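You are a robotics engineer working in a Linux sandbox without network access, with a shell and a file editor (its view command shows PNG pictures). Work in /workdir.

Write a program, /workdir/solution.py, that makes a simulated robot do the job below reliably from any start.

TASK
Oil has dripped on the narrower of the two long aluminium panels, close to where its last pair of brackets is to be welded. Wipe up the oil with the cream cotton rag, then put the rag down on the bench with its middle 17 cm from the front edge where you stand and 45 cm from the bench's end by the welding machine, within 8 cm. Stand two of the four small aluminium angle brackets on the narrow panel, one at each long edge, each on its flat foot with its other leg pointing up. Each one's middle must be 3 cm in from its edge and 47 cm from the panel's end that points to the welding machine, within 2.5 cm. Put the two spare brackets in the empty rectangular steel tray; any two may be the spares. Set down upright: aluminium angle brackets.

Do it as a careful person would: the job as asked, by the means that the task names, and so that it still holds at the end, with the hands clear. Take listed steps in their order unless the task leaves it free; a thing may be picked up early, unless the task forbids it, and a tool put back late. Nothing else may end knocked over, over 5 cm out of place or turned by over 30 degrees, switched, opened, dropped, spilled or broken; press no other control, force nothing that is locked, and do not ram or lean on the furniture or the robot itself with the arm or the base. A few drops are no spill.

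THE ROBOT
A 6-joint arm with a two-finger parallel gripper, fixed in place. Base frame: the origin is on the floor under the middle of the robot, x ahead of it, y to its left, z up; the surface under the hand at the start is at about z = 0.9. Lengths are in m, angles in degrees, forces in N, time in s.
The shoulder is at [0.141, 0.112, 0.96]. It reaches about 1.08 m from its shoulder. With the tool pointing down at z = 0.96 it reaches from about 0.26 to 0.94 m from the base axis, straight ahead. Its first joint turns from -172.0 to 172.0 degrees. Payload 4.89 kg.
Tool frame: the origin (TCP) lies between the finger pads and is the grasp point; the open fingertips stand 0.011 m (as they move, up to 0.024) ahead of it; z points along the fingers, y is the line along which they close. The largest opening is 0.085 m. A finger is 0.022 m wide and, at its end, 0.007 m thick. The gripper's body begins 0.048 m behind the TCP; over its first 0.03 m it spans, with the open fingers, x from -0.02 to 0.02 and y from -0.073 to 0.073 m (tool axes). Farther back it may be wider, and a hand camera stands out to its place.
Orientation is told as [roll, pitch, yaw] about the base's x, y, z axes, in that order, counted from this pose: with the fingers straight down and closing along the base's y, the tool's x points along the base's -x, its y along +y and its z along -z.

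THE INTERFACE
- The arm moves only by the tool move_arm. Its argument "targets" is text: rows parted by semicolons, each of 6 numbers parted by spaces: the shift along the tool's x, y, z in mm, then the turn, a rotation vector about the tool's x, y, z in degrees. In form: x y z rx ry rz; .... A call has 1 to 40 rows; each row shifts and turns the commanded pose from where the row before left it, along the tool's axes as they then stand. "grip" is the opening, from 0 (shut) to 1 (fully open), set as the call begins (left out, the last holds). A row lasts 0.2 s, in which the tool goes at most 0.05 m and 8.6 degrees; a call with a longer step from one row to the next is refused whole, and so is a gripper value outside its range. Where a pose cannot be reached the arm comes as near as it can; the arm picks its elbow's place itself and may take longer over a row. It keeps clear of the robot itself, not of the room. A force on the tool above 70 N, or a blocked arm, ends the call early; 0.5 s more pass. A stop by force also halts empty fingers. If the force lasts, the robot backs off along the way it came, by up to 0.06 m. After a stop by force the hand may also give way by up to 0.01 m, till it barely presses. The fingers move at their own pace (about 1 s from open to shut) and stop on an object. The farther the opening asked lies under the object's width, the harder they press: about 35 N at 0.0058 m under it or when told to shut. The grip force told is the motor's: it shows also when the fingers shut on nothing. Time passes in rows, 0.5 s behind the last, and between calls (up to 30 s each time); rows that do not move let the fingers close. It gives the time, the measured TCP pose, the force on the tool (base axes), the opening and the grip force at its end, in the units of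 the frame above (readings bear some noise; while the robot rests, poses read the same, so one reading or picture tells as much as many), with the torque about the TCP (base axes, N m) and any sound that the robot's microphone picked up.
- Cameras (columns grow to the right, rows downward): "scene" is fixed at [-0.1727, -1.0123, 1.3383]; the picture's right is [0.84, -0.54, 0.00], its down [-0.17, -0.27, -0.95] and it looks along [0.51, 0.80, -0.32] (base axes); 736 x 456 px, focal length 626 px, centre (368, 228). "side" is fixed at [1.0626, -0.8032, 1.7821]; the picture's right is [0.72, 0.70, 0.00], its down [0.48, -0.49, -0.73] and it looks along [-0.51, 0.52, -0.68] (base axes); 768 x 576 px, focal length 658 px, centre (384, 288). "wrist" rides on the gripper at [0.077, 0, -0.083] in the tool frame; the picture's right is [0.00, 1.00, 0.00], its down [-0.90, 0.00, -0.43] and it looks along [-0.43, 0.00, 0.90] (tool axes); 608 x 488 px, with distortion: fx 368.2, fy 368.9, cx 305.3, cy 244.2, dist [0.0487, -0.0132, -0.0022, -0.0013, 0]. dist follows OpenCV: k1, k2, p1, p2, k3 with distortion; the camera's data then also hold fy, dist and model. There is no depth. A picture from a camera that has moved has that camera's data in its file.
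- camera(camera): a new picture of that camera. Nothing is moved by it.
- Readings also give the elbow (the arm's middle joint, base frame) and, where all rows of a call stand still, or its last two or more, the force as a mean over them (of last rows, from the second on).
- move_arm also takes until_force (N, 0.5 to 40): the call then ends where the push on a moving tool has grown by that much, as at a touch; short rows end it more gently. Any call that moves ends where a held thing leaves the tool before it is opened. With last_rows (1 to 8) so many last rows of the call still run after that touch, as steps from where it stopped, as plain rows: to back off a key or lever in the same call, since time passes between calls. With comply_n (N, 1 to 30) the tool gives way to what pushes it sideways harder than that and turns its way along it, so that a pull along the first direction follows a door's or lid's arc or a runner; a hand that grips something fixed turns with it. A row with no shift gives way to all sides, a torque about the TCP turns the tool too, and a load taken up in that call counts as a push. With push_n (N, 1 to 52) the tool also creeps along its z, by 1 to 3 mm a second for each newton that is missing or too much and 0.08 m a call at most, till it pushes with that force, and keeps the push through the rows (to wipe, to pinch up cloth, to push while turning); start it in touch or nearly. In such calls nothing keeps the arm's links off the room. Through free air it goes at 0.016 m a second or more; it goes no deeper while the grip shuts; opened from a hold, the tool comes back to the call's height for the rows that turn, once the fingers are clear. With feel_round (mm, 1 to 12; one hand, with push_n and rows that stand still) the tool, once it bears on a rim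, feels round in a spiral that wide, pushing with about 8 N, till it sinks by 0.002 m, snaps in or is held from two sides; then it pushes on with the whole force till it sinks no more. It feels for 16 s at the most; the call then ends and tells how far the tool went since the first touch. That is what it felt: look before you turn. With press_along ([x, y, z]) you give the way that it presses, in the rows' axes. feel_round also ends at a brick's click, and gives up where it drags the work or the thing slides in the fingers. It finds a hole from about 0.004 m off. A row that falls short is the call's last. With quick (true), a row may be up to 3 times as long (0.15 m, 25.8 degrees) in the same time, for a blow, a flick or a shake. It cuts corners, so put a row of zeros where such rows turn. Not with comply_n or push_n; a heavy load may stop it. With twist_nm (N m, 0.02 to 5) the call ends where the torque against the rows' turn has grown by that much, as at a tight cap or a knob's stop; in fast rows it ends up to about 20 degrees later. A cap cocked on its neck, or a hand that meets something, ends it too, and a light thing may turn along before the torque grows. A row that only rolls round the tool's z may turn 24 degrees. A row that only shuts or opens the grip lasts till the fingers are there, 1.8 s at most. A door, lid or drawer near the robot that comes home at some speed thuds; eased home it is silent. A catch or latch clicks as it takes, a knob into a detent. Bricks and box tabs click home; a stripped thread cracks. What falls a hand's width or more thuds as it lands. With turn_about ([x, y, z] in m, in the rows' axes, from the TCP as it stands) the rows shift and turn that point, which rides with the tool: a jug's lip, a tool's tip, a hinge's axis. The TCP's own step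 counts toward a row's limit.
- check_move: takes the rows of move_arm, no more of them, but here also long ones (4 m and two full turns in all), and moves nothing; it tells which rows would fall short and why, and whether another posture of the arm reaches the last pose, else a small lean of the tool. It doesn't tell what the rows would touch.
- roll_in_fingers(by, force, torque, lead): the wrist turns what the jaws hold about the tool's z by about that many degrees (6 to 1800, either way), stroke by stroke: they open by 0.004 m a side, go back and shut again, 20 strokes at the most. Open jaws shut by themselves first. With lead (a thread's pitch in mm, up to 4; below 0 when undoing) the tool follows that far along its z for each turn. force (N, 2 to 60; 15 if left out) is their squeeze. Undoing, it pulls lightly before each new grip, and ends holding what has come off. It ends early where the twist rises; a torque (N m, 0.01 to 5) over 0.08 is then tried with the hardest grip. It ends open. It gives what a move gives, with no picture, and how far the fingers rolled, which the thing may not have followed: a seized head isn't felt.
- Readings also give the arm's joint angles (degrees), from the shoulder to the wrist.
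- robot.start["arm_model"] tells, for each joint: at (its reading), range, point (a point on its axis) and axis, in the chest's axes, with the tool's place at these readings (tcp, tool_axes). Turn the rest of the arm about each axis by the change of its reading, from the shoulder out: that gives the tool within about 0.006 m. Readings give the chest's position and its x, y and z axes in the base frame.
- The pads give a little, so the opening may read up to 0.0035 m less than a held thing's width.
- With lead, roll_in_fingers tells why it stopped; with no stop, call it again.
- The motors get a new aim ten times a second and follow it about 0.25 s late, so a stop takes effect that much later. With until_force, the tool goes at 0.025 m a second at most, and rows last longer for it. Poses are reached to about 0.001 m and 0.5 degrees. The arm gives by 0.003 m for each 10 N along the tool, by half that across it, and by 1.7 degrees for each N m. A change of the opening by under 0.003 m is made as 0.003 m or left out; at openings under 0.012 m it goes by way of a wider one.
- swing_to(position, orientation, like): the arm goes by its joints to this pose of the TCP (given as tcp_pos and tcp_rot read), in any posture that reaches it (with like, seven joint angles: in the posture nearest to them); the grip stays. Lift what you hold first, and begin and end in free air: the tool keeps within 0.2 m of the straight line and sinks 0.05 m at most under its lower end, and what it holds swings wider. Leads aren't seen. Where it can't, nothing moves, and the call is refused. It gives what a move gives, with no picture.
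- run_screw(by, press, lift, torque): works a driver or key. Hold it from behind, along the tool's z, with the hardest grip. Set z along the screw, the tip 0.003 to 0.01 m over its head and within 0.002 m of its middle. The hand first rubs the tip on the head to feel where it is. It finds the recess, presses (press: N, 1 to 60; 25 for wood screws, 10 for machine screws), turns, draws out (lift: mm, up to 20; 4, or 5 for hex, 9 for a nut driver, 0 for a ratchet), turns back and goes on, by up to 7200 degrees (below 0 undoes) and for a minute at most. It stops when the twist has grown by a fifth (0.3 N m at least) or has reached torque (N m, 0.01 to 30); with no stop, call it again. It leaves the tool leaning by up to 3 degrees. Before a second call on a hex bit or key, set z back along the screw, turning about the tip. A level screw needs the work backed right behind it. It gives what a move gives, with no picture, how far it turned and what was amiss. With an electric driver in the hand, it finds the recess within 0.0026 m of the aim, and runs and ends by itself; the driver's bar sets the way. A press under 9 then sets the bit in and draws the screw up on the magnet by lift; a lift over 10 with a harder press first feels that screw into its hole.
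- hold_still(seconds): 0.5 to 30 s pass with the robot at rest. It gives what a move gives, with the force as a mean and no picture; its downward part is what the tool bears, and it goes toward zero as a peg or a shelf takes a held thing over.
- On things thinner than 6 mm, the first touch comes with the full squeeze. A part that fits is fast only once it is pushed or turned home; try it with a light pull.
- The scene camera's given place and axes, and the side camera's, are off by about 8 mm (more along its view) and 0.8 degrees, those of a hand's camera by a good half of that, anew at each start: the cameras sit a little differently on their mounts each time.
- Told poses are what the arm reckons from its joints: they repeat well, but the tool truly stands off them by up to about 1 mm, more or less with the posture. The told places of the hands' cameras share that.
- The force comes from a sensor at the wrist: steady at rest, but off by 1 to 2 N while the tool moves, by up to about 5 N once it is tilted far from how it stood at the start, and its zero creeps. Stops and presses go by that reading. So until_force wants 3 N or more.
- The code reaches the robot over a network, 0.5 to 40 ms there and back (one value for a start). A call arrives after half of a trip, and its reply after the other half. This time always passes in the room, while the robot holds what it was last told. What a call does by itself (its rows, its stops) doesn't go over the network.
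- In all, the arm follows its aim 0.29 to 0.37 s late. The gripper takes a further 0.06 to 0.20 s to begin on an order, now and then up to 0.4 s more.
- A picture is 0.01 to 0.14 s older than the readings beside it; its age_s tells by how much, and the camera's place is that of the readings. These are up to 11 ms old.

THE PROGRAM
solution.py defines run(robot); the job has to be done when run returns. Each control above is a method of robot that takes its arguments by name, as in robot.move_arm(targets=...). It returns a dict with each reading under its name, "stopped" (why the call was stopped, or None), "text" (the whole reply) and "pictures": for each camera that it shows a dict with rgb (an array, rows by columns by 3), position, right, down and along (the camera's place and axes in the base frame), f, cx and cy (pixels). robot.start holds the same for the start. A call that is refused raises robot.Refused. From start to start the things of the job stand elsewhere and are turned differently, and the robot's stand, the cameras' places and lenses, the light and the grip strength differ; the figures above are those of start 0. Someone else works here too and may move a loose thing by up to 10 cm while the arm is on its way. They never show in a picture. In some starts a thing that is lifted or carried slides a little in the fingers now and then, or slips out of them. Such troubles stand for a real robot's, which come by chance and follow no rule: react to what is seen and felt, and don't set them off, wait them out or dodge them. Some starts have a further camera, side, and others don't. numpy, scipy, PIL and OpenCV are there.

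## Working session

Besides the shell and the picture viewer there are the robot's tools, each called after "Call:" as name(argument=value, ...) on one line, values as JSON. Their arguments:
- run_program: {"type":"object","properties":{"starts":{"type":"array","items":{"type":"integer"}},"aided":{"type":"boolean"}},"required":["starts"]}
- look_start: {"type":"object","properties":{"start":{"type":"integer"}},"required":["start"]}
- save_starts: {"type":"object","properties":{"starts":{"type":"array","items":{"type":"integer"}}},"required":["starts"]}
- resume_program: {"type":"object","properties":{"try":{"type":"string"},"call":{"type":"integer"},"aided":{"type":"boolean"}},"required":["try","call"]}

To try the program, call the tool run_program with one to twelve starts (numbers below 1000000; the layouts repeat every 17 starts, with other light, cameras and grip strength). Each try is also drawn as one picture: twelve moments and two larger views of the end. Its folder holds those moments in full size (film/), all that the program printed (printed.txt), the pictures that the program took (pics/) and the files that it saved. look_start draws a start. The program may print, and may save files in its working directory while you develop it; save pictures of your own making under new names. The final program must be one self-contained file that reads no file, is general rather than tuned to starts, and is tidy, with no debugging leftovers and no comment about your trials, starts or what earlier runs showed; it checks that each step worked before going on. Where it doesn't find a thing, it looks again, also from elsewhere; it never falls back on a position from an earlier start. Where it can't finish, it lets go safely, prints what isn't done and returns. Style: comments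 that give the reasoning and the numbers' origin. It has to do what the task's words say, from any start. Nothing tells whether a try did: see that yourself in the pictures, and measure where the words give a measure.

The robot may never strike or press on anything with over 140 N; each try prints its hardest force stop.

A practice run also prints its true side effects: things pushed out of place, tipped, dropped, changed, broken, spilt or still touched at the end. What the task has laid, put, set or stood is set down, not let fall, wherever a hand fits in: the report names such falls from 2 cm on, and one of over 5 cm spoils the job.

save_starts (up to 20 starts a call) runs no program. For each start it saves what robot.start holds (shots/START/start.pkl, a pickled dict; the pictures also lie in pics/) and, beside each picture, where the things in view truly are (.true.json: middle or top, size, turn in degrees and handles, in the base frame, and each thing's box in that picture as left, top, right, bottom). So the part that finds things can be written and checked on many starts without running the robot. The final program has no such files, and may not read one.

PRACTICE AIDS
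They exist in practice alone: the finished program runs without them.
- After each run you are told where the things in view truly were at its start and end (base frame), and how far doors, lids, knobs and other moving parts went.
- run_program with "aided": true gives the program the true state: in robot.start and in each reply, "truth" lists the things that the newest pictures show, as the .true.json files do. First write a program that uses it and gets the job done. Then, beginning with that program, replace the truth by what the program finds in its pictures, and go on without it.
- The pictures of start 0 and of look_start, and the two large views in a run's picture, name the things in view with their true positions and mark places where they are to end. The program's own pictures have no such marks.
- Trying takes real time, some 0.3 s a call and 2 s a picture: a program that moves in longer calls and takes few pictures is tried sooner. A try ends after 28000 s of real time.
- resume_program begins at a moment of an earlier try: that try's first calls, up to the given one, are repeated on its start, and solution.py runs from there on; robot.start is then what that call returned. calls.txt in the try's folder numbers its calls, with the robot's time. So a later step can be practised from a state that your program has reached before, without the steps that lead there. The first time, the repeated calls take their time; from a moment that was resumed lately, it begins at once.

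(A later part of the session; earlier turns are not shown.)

View /workdir/pics/a.jpg

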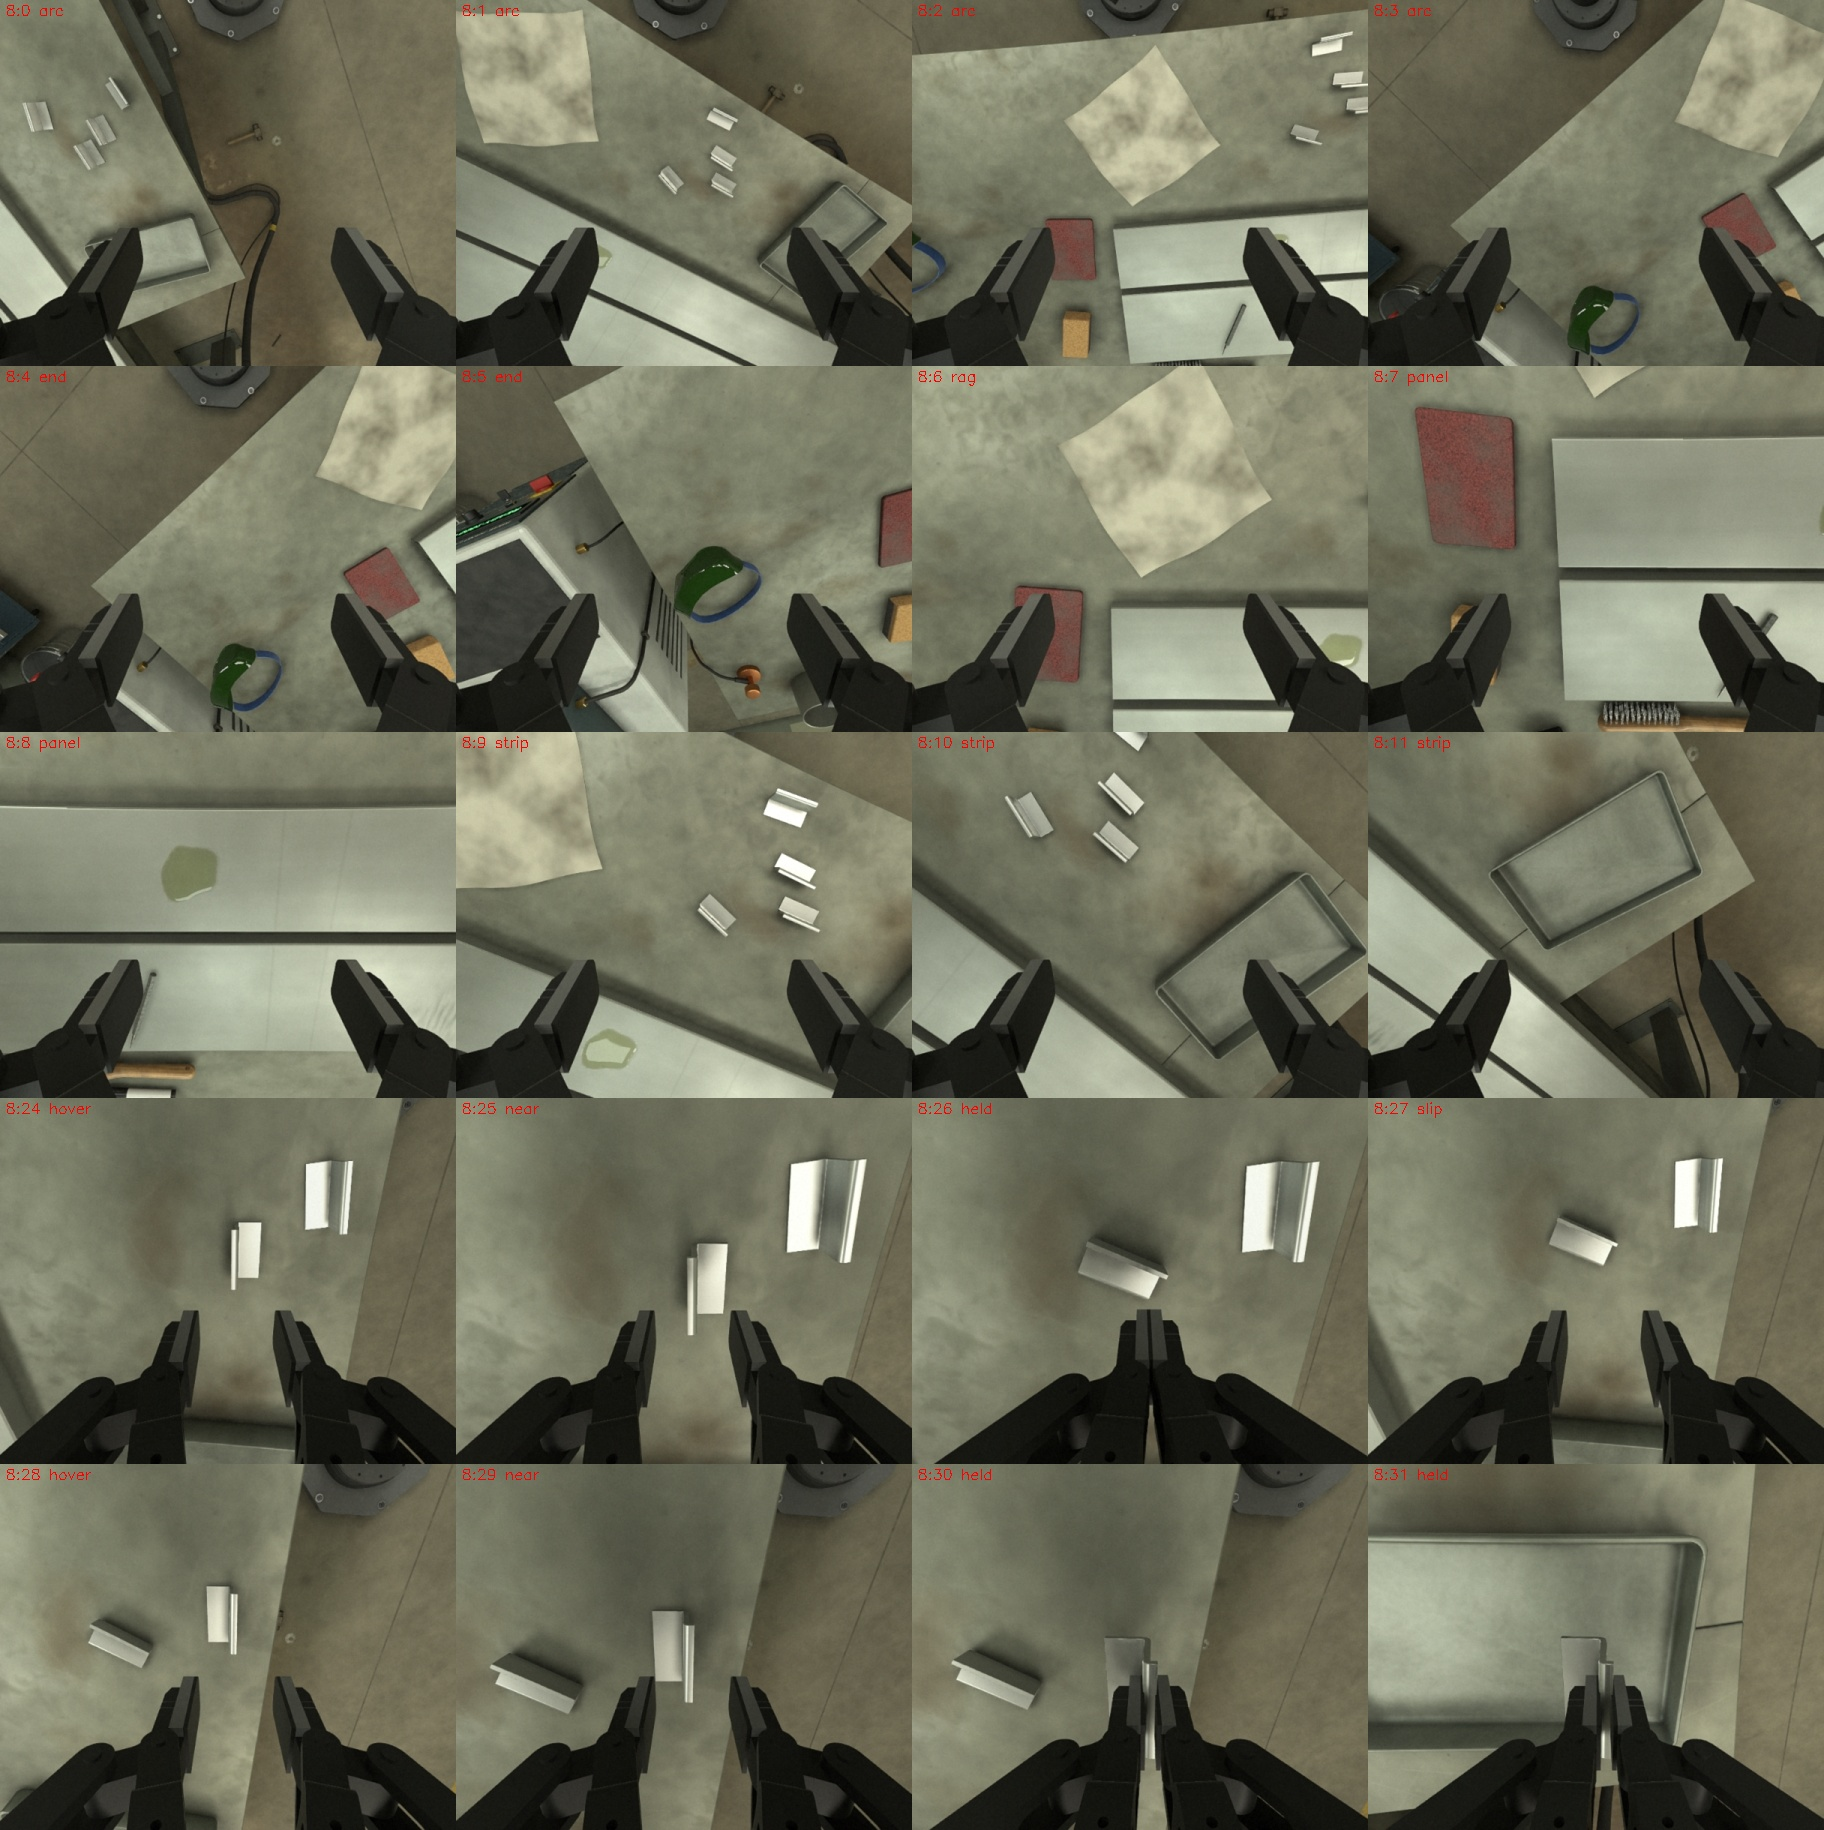

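Call:
run_program(starts=[2,3,4,5,7,9,10,11,12,13,14,15], aided=true)

```text
start 2: the program ran to its end; ended at 69 s after 76 calls; force stops 0; side effects: bracket tipped; picture: runs/007_start2/film.png
truly, at the start (base frame, m): cotton rag middle [0.306, -0.377, 0.901], its own corners [[0.221, -0.242, 0.901], [0.171, -0.454, 0.901], [0.384, -0.506, 0.901], [0.435, -0.294, 0.901]], 100% lying open; front strip on the welding bench top [0.339, -0.297, 0.9], turned -135.0 degrees; aluminium bracket middle [0.689, -0.075, 0.913], turned -135.0 degrees; narrow aluminium panel middle [1.494, 0.444, 0.913], turned -135.0 degrees; aluminium bracket middle [0.576, -0.143, 0.913], turned -155.0 degrees; aluminium bracket middle [0.623, -0.027, 0.913], turned 48.0 degrees; steel tray top [0.735, 0.145, 0.903], turned -85.0 degrees; aluminium bracket middle [0.423, -0.151, 0.913], turned -160.0 degrees
truly, at the end (base frame, m): cotton rag middle [0.306, -0.377, 0.901], its own corners [[0.221, -0.242, 0.901], [0.171, -0.454, 0.901], [0.384, -0.506, 0.901], [0.435, -0.294, 0.901]], 100% lying open; front strip on the welding bench top [0.339, -0.297, 0.9], turned -135.0 degrees; aluminium bracket middle [0.74, -0.137, 0.913], turned -115.0 degrees; narrow aluminium panel middle [1.494, 0.444, 0.913], turned -135.0 degrees; aluminium bracket middle [0.692, -0.221, 0.913], turned -150.0 degrees; aluminium bracket middle [0.606, 0.006, 0.911], turned 53.0 degrees; steel tray top [0.735, 0.145, 0.903], turned -85.0 degrees; aluminium bracket middle [0.74, 0.084, 0.917], turned -175.0 degrees; steel tray middle [0.735, 0.145, 0.915], turned -85.0 degrees
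; ft_torque: [0.0, 0.08, 0.0] ; finger_gap: 0.036 ; grip_force: 0.0
PIC wrist real 4.2
MOVE {'grip': 0.42} 6 real 2.8 | time: 53.7 ; tcp_pos: [0.4266, -0.1613, 1.0393] ; tcp_rot: [0.2, -0.2, 20.4] ; contact_force: [0.3, 0.3, 0.7] ; ft_torque: [-0.05, 0.04, 0.01] ; finger_gap: 0.036 ; grip_force: 0.0
PIC wrist real 1.8
MOVE {} 2 real 1.6 | time: 54.9 ; tcp_pos: [0.4272, -0.1607, 0.9755] ; tcp_rot: [-0.2, 0.2, 19.5] ; contact_force: [0.2, -0.2, 0.7] ; ft_torque: [0.01, 0.02, 0.01] ; finger_gap: 0.036 ; grip_force: 0.0
PIC wrist real 1.7
MOVE {} 2 real 1.9 | time: 56.0 ; tcp_pos: [0.4265, -0.1611, 0.9334] ; tcp_rot: [-0.2, 0.1, 20.0] ; contact_force: [-0.1, -0.1, 1.0] ; ft_torque: [0.02, 0.0, 0.02] ; finger_gap: 0.036 ; grip_force: 0.1
MOVE {'grip': 0} 1 real 4.6 | time: 57.7 ; tcp_pos: [0.4264, -0.1607, 0.9341] ; tcp_rot: [0.3, 0.0, 20.0] ; contact_force: [-0.1, 0.6, 2.5] ; mean force: [-0.19, 0.52, 1.71] ; ft_torque: [0.07, 0.03, 0.03] ; finger_gap: 0.0056 ; grip_force: 41.5
MOVE {} 2 real 2.2 | time: 58.8 ; tcp_pos: [0.4262, -0.1606, 0.9787] ; tcp_rot: [-0.2, 0.1, 20.0] ; contact_force: [0.1, 0.0, -0.5] ; ft_torque: [-0.02, -0.02, 0.02] ; finger_gap: 0.0056 ; grip_force: 41.8
PIC wrist real 1.8
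MOVE {} 16 real 9.0 | time: 62.7 ; tcp_pos: [0.7404, 0.0755, 0.9803] ; tcp_rot: [-0.3, -0.4, 5.1] ; contact_force: [-0.3, -0.1, 0.1] ; ft_torque: [-0.02, -0.07, 0.0] ; finger_gap: 0.0056 ; grip_force: 42.0
PIC wrist real 3.0
MOVE {'until_force': 3} 2 real 6.7 | time: 65.3 ; tcp_pos: [0.7409, 0.0747, 0.9405] ; tcp_rot: [0.1, 0.0, 5.1] ; contact_force: [0.2, -0.3, 0.9] ; ft_torque: [0.03, -0.04, 0.0] ; finger_gap: 0.0056 ; grip_force: 41.4 ; stopped in row 2: the force on the tool changed by as much as was asked; the commanded pose now lies on the row's line, as far along as the tool got
MOVE {'grip': 0.3} 1 real 3.6 | time: 66.6 ; tcp_pos: [0.7407, 0.0748, 0.9405] ; tcp_rot: [0.1, 0.0, 5.1] ; contact_force: [0.1, -0.2, 0.7] ; mean force: [0.2, -0.19, 0.61] ; ft_torque: [0.02, 0.01, 0.01] ; finger_gap: 0.0259 ; grip_force: 0.0
MOVE {} 2 real 2.3 | time: 67.7 ; tcp_pos: [0.7417, 0.075, 0.99] ; tcp_rot: [0.1, 0.0, 5.1] ; contact_force: [0.2, -0.4, -0.5] ; ft_torque: [0.05, 0.04, 0.01] ; finger_gap: 0.0259 ; grip_force: 0.1
PIC wrist real 1.8
pitch 15
MOVE {} 2 real 2.9 | time: 68.8 ; tcp_pos: [0.7911, 0.0911, 1.0524] ; tcp_rot: [-0.3, 14.8, 7.0] ; contact_force: [-0.1, -0.1, 0.2] ; ft_torque: [0.01, -0.02, 0.01] ; finger_gap: 0.0259 ; grip_force: 0.1
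PIC wrist real 2.5

start 3: the program ran to its end; ended at 88 s after 84 calls; force stops 0; side effects: bracket tipped; picture: runs/007_start3/film.png
truly, at the start (base frame, m): cotton rag middle [0.306, -0.377, 0.901], its own corners [[0.221, -0.242, 0.901], [0.171, -0.454, 0.901], [0.384, -0.506, 0.901], [0.435, -0.294, 0.901]], 100% lying open; front strip on the welding bench top [0.339, -0.297, 0.9], turned -135.0 degrees; aluminium bracket middle [0.693, -0.108, 0.913], turned -135.0 degrees; narrow aluminium panel middle [1.494, 0.444, 0.913], turned -135.0 degrees; aluminium bracket middle [0.618, -0.193, 0.913], turned -155.0 degrees; aluminium bracket middle [0.517, 0.048, 0.913], turned 15.0 degrees; steel tray top [0.741, 0.151, 0.903], turned 28.0 degrees; aluminium bracket middle [0.499, -0.167, 0.913], turned 61.0 degrees; scouring pad middle [0.347, -0.672, 0.905], turned -50.0 degrees
truly, at the end (base frame, m): cotton rag middle [0.306, -0.377, 0.901], its own corners [[0.221, -0.242, 0.901], [0.171, -0.454, 0.901], [0.384, -0.506, 0.901], [0.435, -0.294, 0.901]], 100% lying open; front strip on the welding bench top [0.339, -0.297, 0.9], turned -135.0 degrees; aluminium bracket middle [0.799, -0.317, 0.938], turned -135.0 degrees; narrow aluminium panel middle [1.494, 0.444, 0.913], turned -135.0 degrees; aluminium bracket middle [0.735, -0.253, 0.938], turned -135.0 degrees; aluminium bracket middle [0.742, 0.151, 0.917], turned -62.0 degrees; steel tray top [0.741, 0.151, 0.903], turned 28.0 degrees; aluminium bracket middle [0.535, -0.029, 0.911], turned -6.0 degrees; steel tray middle [0.741, 0.151, 0.915], turned 28.0 degrees
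truly, parts that move: degreaser spray bottle trigger turns from 0 (shut) to 20 (open) degrees: -0 at the start, -0 to -0 on the way, -0 at the end
on the tool changed by as much as was asked; the commanded pose now lies on the row's line, as far along as the tool got
MOVE {'grip': 0.3} 1 real 3.0 | time: 73.4 ; tcp_pos: [0.7507, 0.1554, 0.9375] ; tcp_rot: [-0.1, -0.1, -62.1] ; contact_force: [0.5, -1.3, 0.8] ; mean force: [0.62, -1.46, 0.8] ; ft_torque: [0.18, 0.07, 0.0] ; finger_gap: 0.0258 ; grip_force: 0.0
MOVE {} 2 real 1.5 | time: 74.5 ; tcp_pos: [0.7498, 0.1559, 0.99] ; tcp_rot: [0.0, -0.1, -62.1] ; contact_force: [0.9, -0.5, 0.6] ; ft_torque: [0.07, 0.13, -0.02] ; finger_gap: 0.0258 ; grip_force: 0.0
PIC wrist real 1.8
pitch 15
MOVE {} 10 real 3.8 | time: 77.2 ; tcp_pos: [0.7904, 0.1619, 1.0525] ; tcp_rot: [0.0, 14.9, 12.7] ; contact_force: [1.4, -0.6, 0.7] ; ft_torque: [0.07, 0.17, -0.06] ; finger_gap: 0.0258 ; grip_force: 0.0
PIC wrist real 1.5
MOVE {'grip': 0.42} 10 real 4.9 | time: 79.9 ; tcp_pos: [0.4898, -0.1618, 1.0393] ; tcp_rot: [-0.2, -0.5, 61.2] ; contact_force: [1.0, -0.5, 0.2] ; ft_torque: [0.08, 0.14, 0.0] ; finger_gap: 0.0361 ; grip_force: 0.2
PIC wrist real 1.6
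MOVE {} 2 real 1.5 | time: 81.0 ; tcp_pos: [0.4898, -0.1626, 0.9752] ; tcp_rot: [0.4, 0.2, 60.6] ; contact_force: [0.7, -0.3, 1.0] ; ft_torque: [0.03, 0.1, 0.01] ; finger_gap: 0.0361 ; grip_force: 0.1
PIC wrist real 1.4
MOVE {} 2 real 1.5 | time: 82.1 ; tcp_pos: [0.4901, -0.1615, 0.9335] ; tcp_rot: [-0.2, 0.2, 61.1] ; contact_force: [0.7, -0.6, 1.2] ; ft_torque: [0.07, 0.1, 0.01] ; finger_gap: 0.0361 ; grip_force: 0.1
MOVE {'grip': 0} 1 real 2.4 | time: 83.7 ; tcp_pos: [0.4902, -0.1617, 0.9339] ; tcp_rot: [-0.3, 0.1, 61.1] ; contact_force: [1.5, -0.4, 3.1] ; mean force: [1.0, -0.46, 2.08] ; ft_torque: [0.02, 0.04, 0.0] ; finger_gap: 0.0057 ; grip_force: 40.5
MOVE {} 2 real 2.5 | time: 84.8 ; tcp_pos: [0.4896, -0.1615, 0.9795] ; tcp_rot: [0.1, 0.2, 61.1] ; contact_force: [0.1, -1.5, 0.0] ; ft_torque: [0.22, 0.01, -0.03] ; finger_gap: 0.0057 ; grip_force: 40.8
PIC wrist real 1.7
MOVE {} 16 real 4.9 | time: 87.0 ; tcp_pos: [0.5958, -0.0134, 0.9801] ; tcp_rot: [0.2, 0.3, -1.9] ; contact_force: [0.1, -1.1, 0.8] ; ft_torque: [0.16, -0.01, -0.01] ; finger_gap: 0.0 ; grip_force: 34.4 ; stopped in row 9: the held thing left the tool; the commanded pose is now the measured one
PIC wrist real 1.6
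SLIP
MOVE {'grip': 0.42} 2 real 1.5 | time: 88.1 ; tcp_pos: [0.5953, -0.0135, 1.0404] ; tcp_rot: [0.2, 0.2, -1.9] ; contact_force: [0.7, -0.3, 0.0] ; ft_torque: [0.04, 0.11, -0.01] ; finger_gap: 0.0361 ; grip_force: 0.0
PIC wrist real 1.4

start 4: the program ran to its end; ended at 92 s after 88 calls; force stops 0; side effects: none; picture: runs/007_start4/film.png
truly, at the start (base frame, m): cotton rag middle [0.27, -0.342, 0.901], its own corners [[0.186, -0.207, 0.901], [0.135, -0.419, 0.901], [0.349, -0.471, 0.901], [0.4, -0.259, 0.901]], 100% lying open; front strip on the welding bench top [0.304, -0.262, 0.9], turned -135.0 degrees; aluminium bracket middle [0.649, -0.08, 0.913], turned -135.0 degrees; narrow aluminium panel middle [1.458, 0.479, 0.913], turned -135.0 degrees; aluminium bracket middle [0.532, -0.163, 0.913], turned -155.0 degrees; aluminium bracket middle [0.508, -0.013, 0.913], turned 52.0 degrees; steel tray top [0.663, 0.118, 0.903], turned 142.0 degrees; aluminium bracket middle [0.454, -0.227, 0.913], turned 11.0 degrees; scouring pad middle [0.311, -0.636, 0.905], turned -50.0 degrees; sanding block middle [0.453, -0.806, 0.915], turned -55.0 degrees
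truly, at the end (base frame, m): cotton rag middle [0.27, -0.342, 0.901], its own corners [[0.186, -0.207, 0.901], [0.135, -0.419, 0.901], [0.349, -0.471, 0.901], [0.4, -0.259, 0.901]], 100% lying open; front strip on the welding bench top [0.304, -0.262, 0.9], turned -135.0 degrees; aluminium bracket middle [0.764, -0.282, 0.938], turned -135.0 degrees; narrow aluminium panel middle [1.458, 0.479, 0.913], turned -135.0 degrees; aluminium bracket middle [0.699, -0.218, 0.938], turned -135.0 degrees; aluminium bracket middle [0.662, 0.119, 0.917], turned 52.0 degrees; steel tray top [0.663, 0.118, 0.903], turned 142.0 degrees; aluminium bracket middle [0.616, 0.156, 0.917], turned 52.0 degrees; steel tray middle [0.663, 0.118, 0.915], turned 142.0 degrees
truly, parts that move: degreaser spray bottle trigger turns from 0 (shut) to 20 (open) degrees: -0 at the start, -0 to -0 on the way, -0 at the end
ue: [-0.05, -0.05, 0.02] ; finger_gap: 0.026 ; grip_force: 0.0
PIC wrist real 3.1
MOVE {'grip': 0.42} 10 real 5.4 | time: 76.2 ; tcp_pos: [0.4525, -0.2169, 1.0391] ; tcp_rot: [0.2, -0.2, 11.1] ; contact_force: [0.1, 0.6, 0.1] ; ft_torque: [-0.07, 0.01, 0.01] ; finger_gap: 0.036 ; grip_force: 0.1
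PIC wrist real 2.2
MOVE {} 2 real 1.6 | time: 77.3 ; tcp_pos: [0.4517, -0.2172, 0.9753] ; tcp_rot: [0.2, 0.0, 11.1] ; contact_force: [0.0, -0.3, 0.9] ; ft_torque: [0.04, 0.0, 0.01] ; finger_gap: 0.036 ; grip_force: 0.0
PIC wrist real 2.2
MOVE {} 2 real 2.9 | time: 78.5 ; tcp_pos: [0.4523, -0.2164, 0.9325] ; tcp_rot: [-0.3, 0.2, 11.0] ; contact_force: [-0.1, -0.4, 0.4] ; ft_torque: [0.06, -0.04, -0.01] ; finger_gap: 0.036 ; grip_force: 0.1
MOVE {'grip': 0} 1 real 4.8 | time: 80.0 ; tcp_pos: [0.4524, -0.2165, 0.933] ; tcp_rot: [-0.4, 0.2, 11.0] ; contact_force: [0.0, -1.0, 1.7] ; mean force: [-0.25, -0.68, 0.98] ; ft_torque: [0.03, -0.06, 0.0] ; finger_gap: 0.0056 ; grip_force: 19.4
MOVE {} 2 real 2.2 | time: 81.1 ; tcp_pos: [0.4522, -0.2162, 0.9799] ; tcp_rot: [0.1, 0.0, 11.1] ; contact_force: [0.4, -0.2, -0.6] ; ft_torque: [0.04, 0.04, -0.01] ; finger_gap: 0.0056 ; grip_force: 18.8
PIC wrist real 2.1
MOVE {} 17 real 7.8 | time: 85.2 ; tcp_pos: [0.6087, 0.16, 0.9804] ; tcp_rot: [-0.1, 0.2, 51.7] ; contact_force: [-0.4, 0.2, -0.1] ; ft_torque: [0.0, -0.08, -0.01] ; finger_gap: 0.0056 ; grip_force: 19.0
PIC wrist real 2.6
MOVE {'until_force': 3} 2 real 6.6 | time: 88.0 ; tcp_pos: [0.6077, 0.1615, 0.9373] ; tcp_rot: [0.1, -0.2, 52.2] ; contact_force: [0.1, 0.8, 1.2] ; ft_torque: [-0.1, -0.02, 0.0] ; finger_gap: 0.0056 ; grip_force: 18.7 ; stopped in row 2: the force on the tool changed by as much as was asked; the commanded pose now lies on the row's line, as far along as the tool got
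MOVE {'grip': 0.3} 1 real 2.3 | time: 89.3 ; tcp_pos: [0.6077, 0.1615, 0.9373] ; tcp_rot: [0.1, -0.2, 52.2] ; contact_force: [0.1, 0.3, 0.6] ; mean force: [0.0, 0.29, 0.53] ; ft_torque: [-0.03, 0.01, -0.01] ; finger_gap: 0.026 ; grip_force: 0.0
MOVE {} 2 real 2.5 | time: 90.4 ; tcp_pos: [0.6073, 0.1616, 0.9902] ; tcp_rot: [-0.2, 0.0, 51.8] ; contact_force: [0.2, 0.5, 0.0] ; ft_torque: [-0.06, 0.01, -0.01] ; finger_gap: 0.026 ; grip_force: 0.1
PIC wrist real 3.1
pitch 15
MOVE {} 5 real 2.7 | time: 92.2 ; tcp_pos: [0.6644, 0.1686, 1.0527] ; tcp_rot: [0.0, 14.8, 15.6] ; contact_force: [-0.2, 0.6, 0.4] ; ft_torque: [-0.07, -0.03, 0.02] ; finger_gap: 0.026 ; grip_force: 0.0
PIC wrist real 2.2

start 5: the program ran to its end; ended at 96 s after 88 calls; force stops 0; side effects: none; picture: runs/007_start5/film.png
truly, at the start (base frame, m): cotton rag middle [0.306, -0.377, 0.901], its own corners [[0.221, -0.242, 0.901], [0.171, -0.454, 0.901], [0.384, -0.506, 0.901], [0.435, -0.294, 0.901]], 100% lying open; front strip on the welding bench top [0.339, -0.297, 0.9], turned -135.0 degrees; aluminium bracket middle [0.613, -0.058, 0.913], turned -135.0 degrees; narrow aluminium panel middle [1.494, 0.444, 0.913], turned -135.0 degrees; aluminium bracket middle [0.516, -0.088, 0.913], turned -155.0 degrees; aluminium bracket middle [0.545, -0.018, 0.913], turned -97.0 degrees; steel tray top [0.8, 0.118, 0.903], turned 167.0 degrees; aluminium bracket middle [0.436, -0.087, 0.913], turned 130.0 degrees; steel tray middle [0.8, 0.118, 0.915], turned 167.0 degrees
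truly, at the end (base frame, m): cotton rag middle [0.306, -0.377, 0.901], its own corners [[0.221, -0.242, 0.901], [0.171, -0.454, 0.901], [0.384, -0.506, 0.901], [0.435, -0.294, 0.901]], 100% lying open; front strip on the welding bench top [0.339, -0.297, 0.9], turned -135.0 degrees; aluminium bracket middle [0.799, -0.316, 0.938], turned -135.0 degrees; narrow aluminium panel middle [1.494, 0.444, 0.913], turned -135.0 degrees; aluminium bracket middle [0.735, -0.252, 0.938], turned -135.0 degrees; aluminium bracket middle [0.8, 0.118, 0.917], turned -103.0 degrees; steel tray top [0.8, 0.118, 0.903], turned 167.0 degrees; aluminium bracket middle [0.743, 0.132, 0.917], turned -103.0 degrees; steel tray middle [0.8, 0.118, 0.915], turned 167.0 degrees
.02] ; finger_gap: 0.0259 ; grip_force: 0.0
PIC wrist real 2.2
MOVE {'grip': 0.42} 11 real 4.6 | time: 79.0 ; tcp_pos: [0.4276, -0.0936, 1.041] ; tcp_rot: [0.0, 0.0, -50.1] ; contact_force: [-0.6, -0.2, -0.2] ; ft_torque: [0.03, -0.08, -0.01] ; finger_gap: 0.0358 ; grip_force: 0.0
PIC wrist real 3.3
MOVE {} 2 real 1.7 | time: 80.2 ; tcp_pos: [0.4281, -0.0939, 0.975] ; tcp_rot: [-0.1, 0.1, -50.0] ; contact_force: [-0.1, -0.3, 0.4] ; ft_torque: [0.05, -0.03, -0.01] ; finger_gap: 0.0358 ; grip_force: 0.0
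PIC wrist real 2.5
MOVE {} 2 real 1.6 | time: 81.3 ; tcp_pos: [0.4276, -0.094, 0.9329] ; tcp_rot: [-0.1, 0.0, -50.0] ; contact_force: [-0.3, -0.3, 0.5] ; ft_torque: [0.05, -0.05, 0.0] ; finger_gap: 0.0358 ; grip_force: 0.2
MOVE {'grip': 0} 1 real 3.5 | time: 82.8 ; tcp_pos: [0.4276, -0.094, 0.9334] ; tcp_rot: [0.1, 0.0, -50.0] ; contact_force: [0.2, 0.1, 2.0] ; mean force: [0.01, 0.06, 1.25] ; ft_torque: [0.09, -0.1, -0.01] ; finger_gap: 0.0058 ; grip_force: 20.5
MOVE {} 2 real 2.2 | time: 83.9 ; tcp_pos: [0.4282, -0.0931, 0.9797] ; tcp_rot: [-0.1, 0.0, -50.0] ; contact_force: [-0.1, 0.1, -0.5] ; ft_torque: [-0.02, 0.0, -0.01] ; finger_gap: 0.0058 ; grip_force: 19.6
PIC wrist real 1.8
MOVE {} 16 real 8.2 | time: 87.9 ; tcp_pos: [0.7509, 0.1294, 0.9793] ; tcp_rot: [0.0, 0.0, 77.1] ; contact_force: [-0.2, -0.4, -0.2] ; ft_torque: [0.05, -0.03, 0.0] ; finger_gap: 0.0058 ; grip_force: 20.0
PIC wrist real 3.0
MOVE {'until_force': 3} 2 real 6.3 | time: 90.6 ; tcp_pos: [0.7522, 0.1293, 0.9377] ; tcp_rot: [0.0, -0.1, 77.1] ; contact_force: [0.1, -0.1, 1.0] ; ft_torque: [-0.02, 0.0, -0.01] ; finger_gap: 0.0058 ; grip_force: 19.9 ; stopped in row 2: the force on the tool changed by as much as was asked; the commanded pose now lies on the row's line, as far along as the tool got
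MOVE {'grip': 0.3} 1 real 3.3 | time: 91.9 ; tcp_pos: [0.7521, 0.1293, 0.9377] ; tcp_rot: [0.0, -0.1, 77.1] ; contact_force: [0.2, -0.1, 0.4] ; mean force: [-0.17, -0.19, 0.23] ; ft_torque: [0.0, 0.02, -0.01] ; finger_gap: 0.0259 ; grip_force: 0.0
MOVE {} 2 real 2.0 | time: 93.0 ; tcp_pos: [0.7518, 0.1292, 0.9897] ; tcp_rot: [-0.1, -0.1, 77.1] ; contact_force: [0.1, -0.6, -0.4] ; ft_torque: [0.09, 0.02, -0.02] ; finger_gap: 0.0259 ; grip_force: 0.1
PIC wrist real 3.9
pitch 15
MOVE {} 9 real 5.3 | time: 95.5 ; tcp_pos: [0.791, 0.1412, 1.0534] ; tcp_rot: [-0.2, 15.0, 10.6] ; contact_force: [0.3, -0.2, -0.8] ; ft_torque: [0.03, 0.09, -0.02] ; finger_gap: 0.0259 ; grip_force: 0.1
PIC wrist real 2.0

start 7: the program ran to its end; ended at 90 s after 84 calls; force stops 0; side effects: none; picture: runs/007_start7/film.png
truly, at the start (base frame, m): cotton rag middle [0.306, -0.448, 0.901], its own corners [[0.221, -0.313, 0.901], [0.171, -0.525, 0.901], [0.384, -0.577, 0.901], [0.435, -0.365, 0.901]], 100% lying open; front strip on the welding bench top [0.339, -0.368, 0.9], turned -135.0 degrees; aluminium bracket middle [0.683, -0.196, 0.913], turned -135.0 degrees; narrow aluminium panel middle [1.494, 0.373, 0.913], turned -135.0 degrees; aluminium bracket middle [0.545, -0.247, 0.913], turned -155.0 degrees; aluminium bracket middle [0.596, -0.172, 0.913], turned 15.0 degrees; steel tray top [0.718, 0.075, 0.903], turned 3.0 degrees; aluminium bracket middle [0.392, -0.211, 0.913], turned -27.0 degrees; scouring pad middle [0.347, -0.742, 0.905], turned -50.0 degrees
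truly, at the end (base frame, m): cotton rag middle [0.306, -0.448, 0.901], its own corners [[0.221, -0.313, 0.901], [0.171, -0.525, 0.901], [0.384, -0.577, 0.901], [0.435, -0.365, 0.901]], 100% lying open; front strip on the welding bench top [0.339, -0.368, 0.9], turned -135.0 degrees; aluminium bracket middle [0.798, -0.388, 0.938], turned -135.0 degrees; narrow aluminium panel middle [1.494, 0.373, 0.913], turned -135.0 degrees; aluminium bracket middle [0.734, -0.324, 0.938], turned -135.0 degrees; aluminium bracket middle [0.716, 0.074, 0.917], turned 93.0 degrees; steel tray top [0.718, 0.075, 0.903], turned 3.0 degrees; aluminium bracket middle [0.412, -0.206, 0.913], turned -34.0 degrees; steel tray middle [0.718, 0.075, 0.915], turned 3.0 degrees
ool changed by as much as was asked; the commanded pose now lies on the row's line, as far along as the tool got
MOVE {'grip': 0.3} 1 real 2.9 | time: 76.3 ; tcp_pos: [0.707, 0.0735, 0.9377] ; tcp_rot: [0.0, 0.0, 92.8] ; contact_force: [-0.2, -0.6, 1.0] ; mean force: [-0.29, -0.55, 0.94] ; ft_torque: [0.11, -0.03, 0.0] ; finger_gap: 0.0259 ; grip_force: 0.1
MOVE {} 2 real 2.1 | time: 77.3 ; tcp_pos: [0.7082, 0.0753, 0.99] ; tcp_rot: [0.2, 0.0, 92.9] ; contact_force: [0.4, -0.3, -0.5] ; ft_torque: [0.05, 0.04, 0.0] ; finger_gap: 0.0259 ; grip_force: 0.0
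PIC wrist real 2.3
pitch 15
MOVE {} 11 real 5.3 | time: 80.2 ; tcp_pos: [0.7685, 0.0805, 1.0527] ; tcp_rot: [-0.2, 15.1, 6.5] ; contact_force: [0.1, 0.0, -0.3] ; ft_torque: [0.0, 0.0, -0.03] ; finger_gap: 0.0259 ; grip_force: 0.1
PIC wrist real 3.3
MOVE {'grip': 0.42} 11 real 5.0 | time: 83.3 ; tcp_pos: [0.3968, -0.2019, 1.0384] ; tcp_rot: [0.4, 0.0, -27.0] ; contact_force: [0.2, -0.6, -0.2] ; ft_torque: [0.09, 0.02, 0.0] ; finger_gap: 0.0359 ; grip_force: 0.1
PIC wrist real 2.2
MOVE {} 2 real 1.9 | time: 84.3 ; tcp_pos: [0.3961, -0.2022, 0.9753] ; tcp_rot: [-0.1, 0.1, -26.9] ; contact_force: [0.5, 0.8, 0.4] ; ft_torque: [-0.12, 0.06, 0.0] ; finger_gap: 0.0359 ; grip_force: 0.0
PIC wrist real 1.8
MOVE {} 2 real 1.6 | time: 85.4 ; tcp_pos: [0.3976, -0.2014, 0.9332] ; tcp_rot: [-0.1, 0.1, -26.9] ; contact_force: [-0.2, 0.1, 0.6] ; ft_torque: [0.0, -0.04, 0.0] ; finger_gap: 0.0359 ; grip_force: 0.1
MOVE {'grip': 0} 1 real 4.1 | time: 86.9 ; tcp_pos: [0.3974, -0.2017, 0.9339] ; tcp_rot: [-0.2, 0.1, -26.9] ; contact_force: [-0.8, -1.1, 3.4] ; mean force: [-0.37, -0.58, 1.71] ; ft_torque: [0.01, -0.05, 0.02] ; finger_gap: 0.0057 ; grip_force: 29.9
MOVE {} 2 real 2.3 | time: 87.9 ; tcp_pos: [0.3963, -0.201, 0.9795] ; tcp_rot: [0.2, 0.0, -26.9] ; contact_force: [0.3, -0.3, -0.2] ; ft_torque: [0.06, 0.02, -0.02] ; finger_gap: 0.0051 ; grip_force: 1.4
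PIC wrist real 1.9
MOVE {} 15 real 2.1 | time: 88.7 ; tcp_pos: [0.4104, -0.1875, 0.9791] ; tcp_rot: [0.1, 0.0, -20.7] ; contact_force: [0.7, -0.2, 0.5] ; ft_torque: [0.02, 0.06, -0.01] ; finger_gap: 0.0 ; grip_force: 25.8 ; stopped in row 1: the held thing left the tool; the commanded pose is now the measured one
PIC wrist real 1.8
SLIP
MOVE {'grip': 0.42} 2 real 1.5 | time: 89.8 ; tcp_pos: [0.4102, -0.1869, 1.0391] ; tcp_rot: [0.2, -0.1, -20.7] ; contact_force: [-0.4, 0.0, -0.3] ; ft_torque: [0.01, -0.06, -0.01] ; finger_gap: 0.0359 ; grip_force: 0.1
PIC wrist real 1.7

start 9: the program ran to its end; ended at 92 s after 88 calls; force stops 0; side effects: none; picture: runs/007_start9/film.png
truly, at the start (base frame, m): cotton rag middle [0.27, -0.342, 0.901], its own corners [[0.186, -0.207, 0.901], [0.135, -0.419, 0.901], [0.349, -0.471, 0.901], [0.4, -0.259, 0.901]], 100% lying open; front strip on the welding bench top [0.304, -0.262, 0.9], turned -135.0 degrees; aluminium bracket middle [0.601, -0.015, 0.913], turned -135.0 degrees; narrow aluminium panel middle [1.458, 0.479, 0.913], turned -135.0 degrees; aluminium bracket middle [0.524, -0.126, 0.913], turned -155.0 degrees; aluminium bracket middle [0.494, 0.025, 0.913], turned 69.0 degrees; steel tray top [0.717, 0.212, 0.903], turned -83.0 degrees; aluminium bracket middle [0.319, -0.065, 0.913], turned -138.0 degrees
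truly, at the end (base frame, m): cotton rag middle [0.27, -0.342, 0.901], its own corners [[0.186, -0.207, 0.901], [0.135, -0.419, 0.901], [0.349, -0.471, 0.901], [0.4, -0.259, 0.901]], 100% lying open; front strip on the welding bench top [0.304, -0.262, 0.9], turned -135.0 degrees; aluminium bracket middle [0.762, -0.283, 0.938], turned -135.0 degrees; narrow aluminium panel middle [1.458, 0.479, 0.913], turned -135.0 degrees; aluminium bracket middle [0.699, -0.218, 0.938], turned -135.0 degrees; aluminium bracket middle [0.716, 0.213, 0.917], turned 7.0 degrees; steel tray top [0.717, 0.212, 0.903], turned -83.0 degrees; aluminium bracket middle [0.725, 0.15, 0.917], turned -173.0 degrees; steel tray middle [0.717, 0.212, 0.915], turned -83.0 degrees
e: [0.04, -0.05, -0.01] ; finger_gap: 0.026 ; grip_force: 0.1
PIC wrist real 3.2
MOVE {'grip': 0.42} 12 real 5.5 | time: 76.7 ; tcp_pos: [0.3267, -0.0735, 1.041] ; tcp_rot: [0.3, 0.0, 42.1] ; contact_force: [-0.3, -0.4, 0.4] ; ft_torque: [0.05, -0.03, 0.01] ; finger_gap: 0.036 ; grip_force: 0.1
PIC wrist real 1.8
MOVE {} 2 real 2.1 | time: 77.7 ; tcp_pos: [0.3262, -0.0735, 0.975] ; tcp_rot: [0.1, -0.2, 42.1] ; contact_force: [0.1, -0.4, 0.4] ; ft_torque: [0.03, -0.01, 0.01] ; finger_gap: 0.036 ; grip_force: 0.2
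PIC wrist real 1.9
MOVE {} 2 real 1.5 | time: 78.8 ; tcp_pos: [0.3265, -0.0728, 0.9336] ; tcp_rot: [-0.3, 0.3, 42.1] ; contact_force: [-0.3, 0.2, 0.9] ; ft_torque: [-0.01, -0.05, 0.02] ; finger_gap: 0.036 ; grip_force: 0.1
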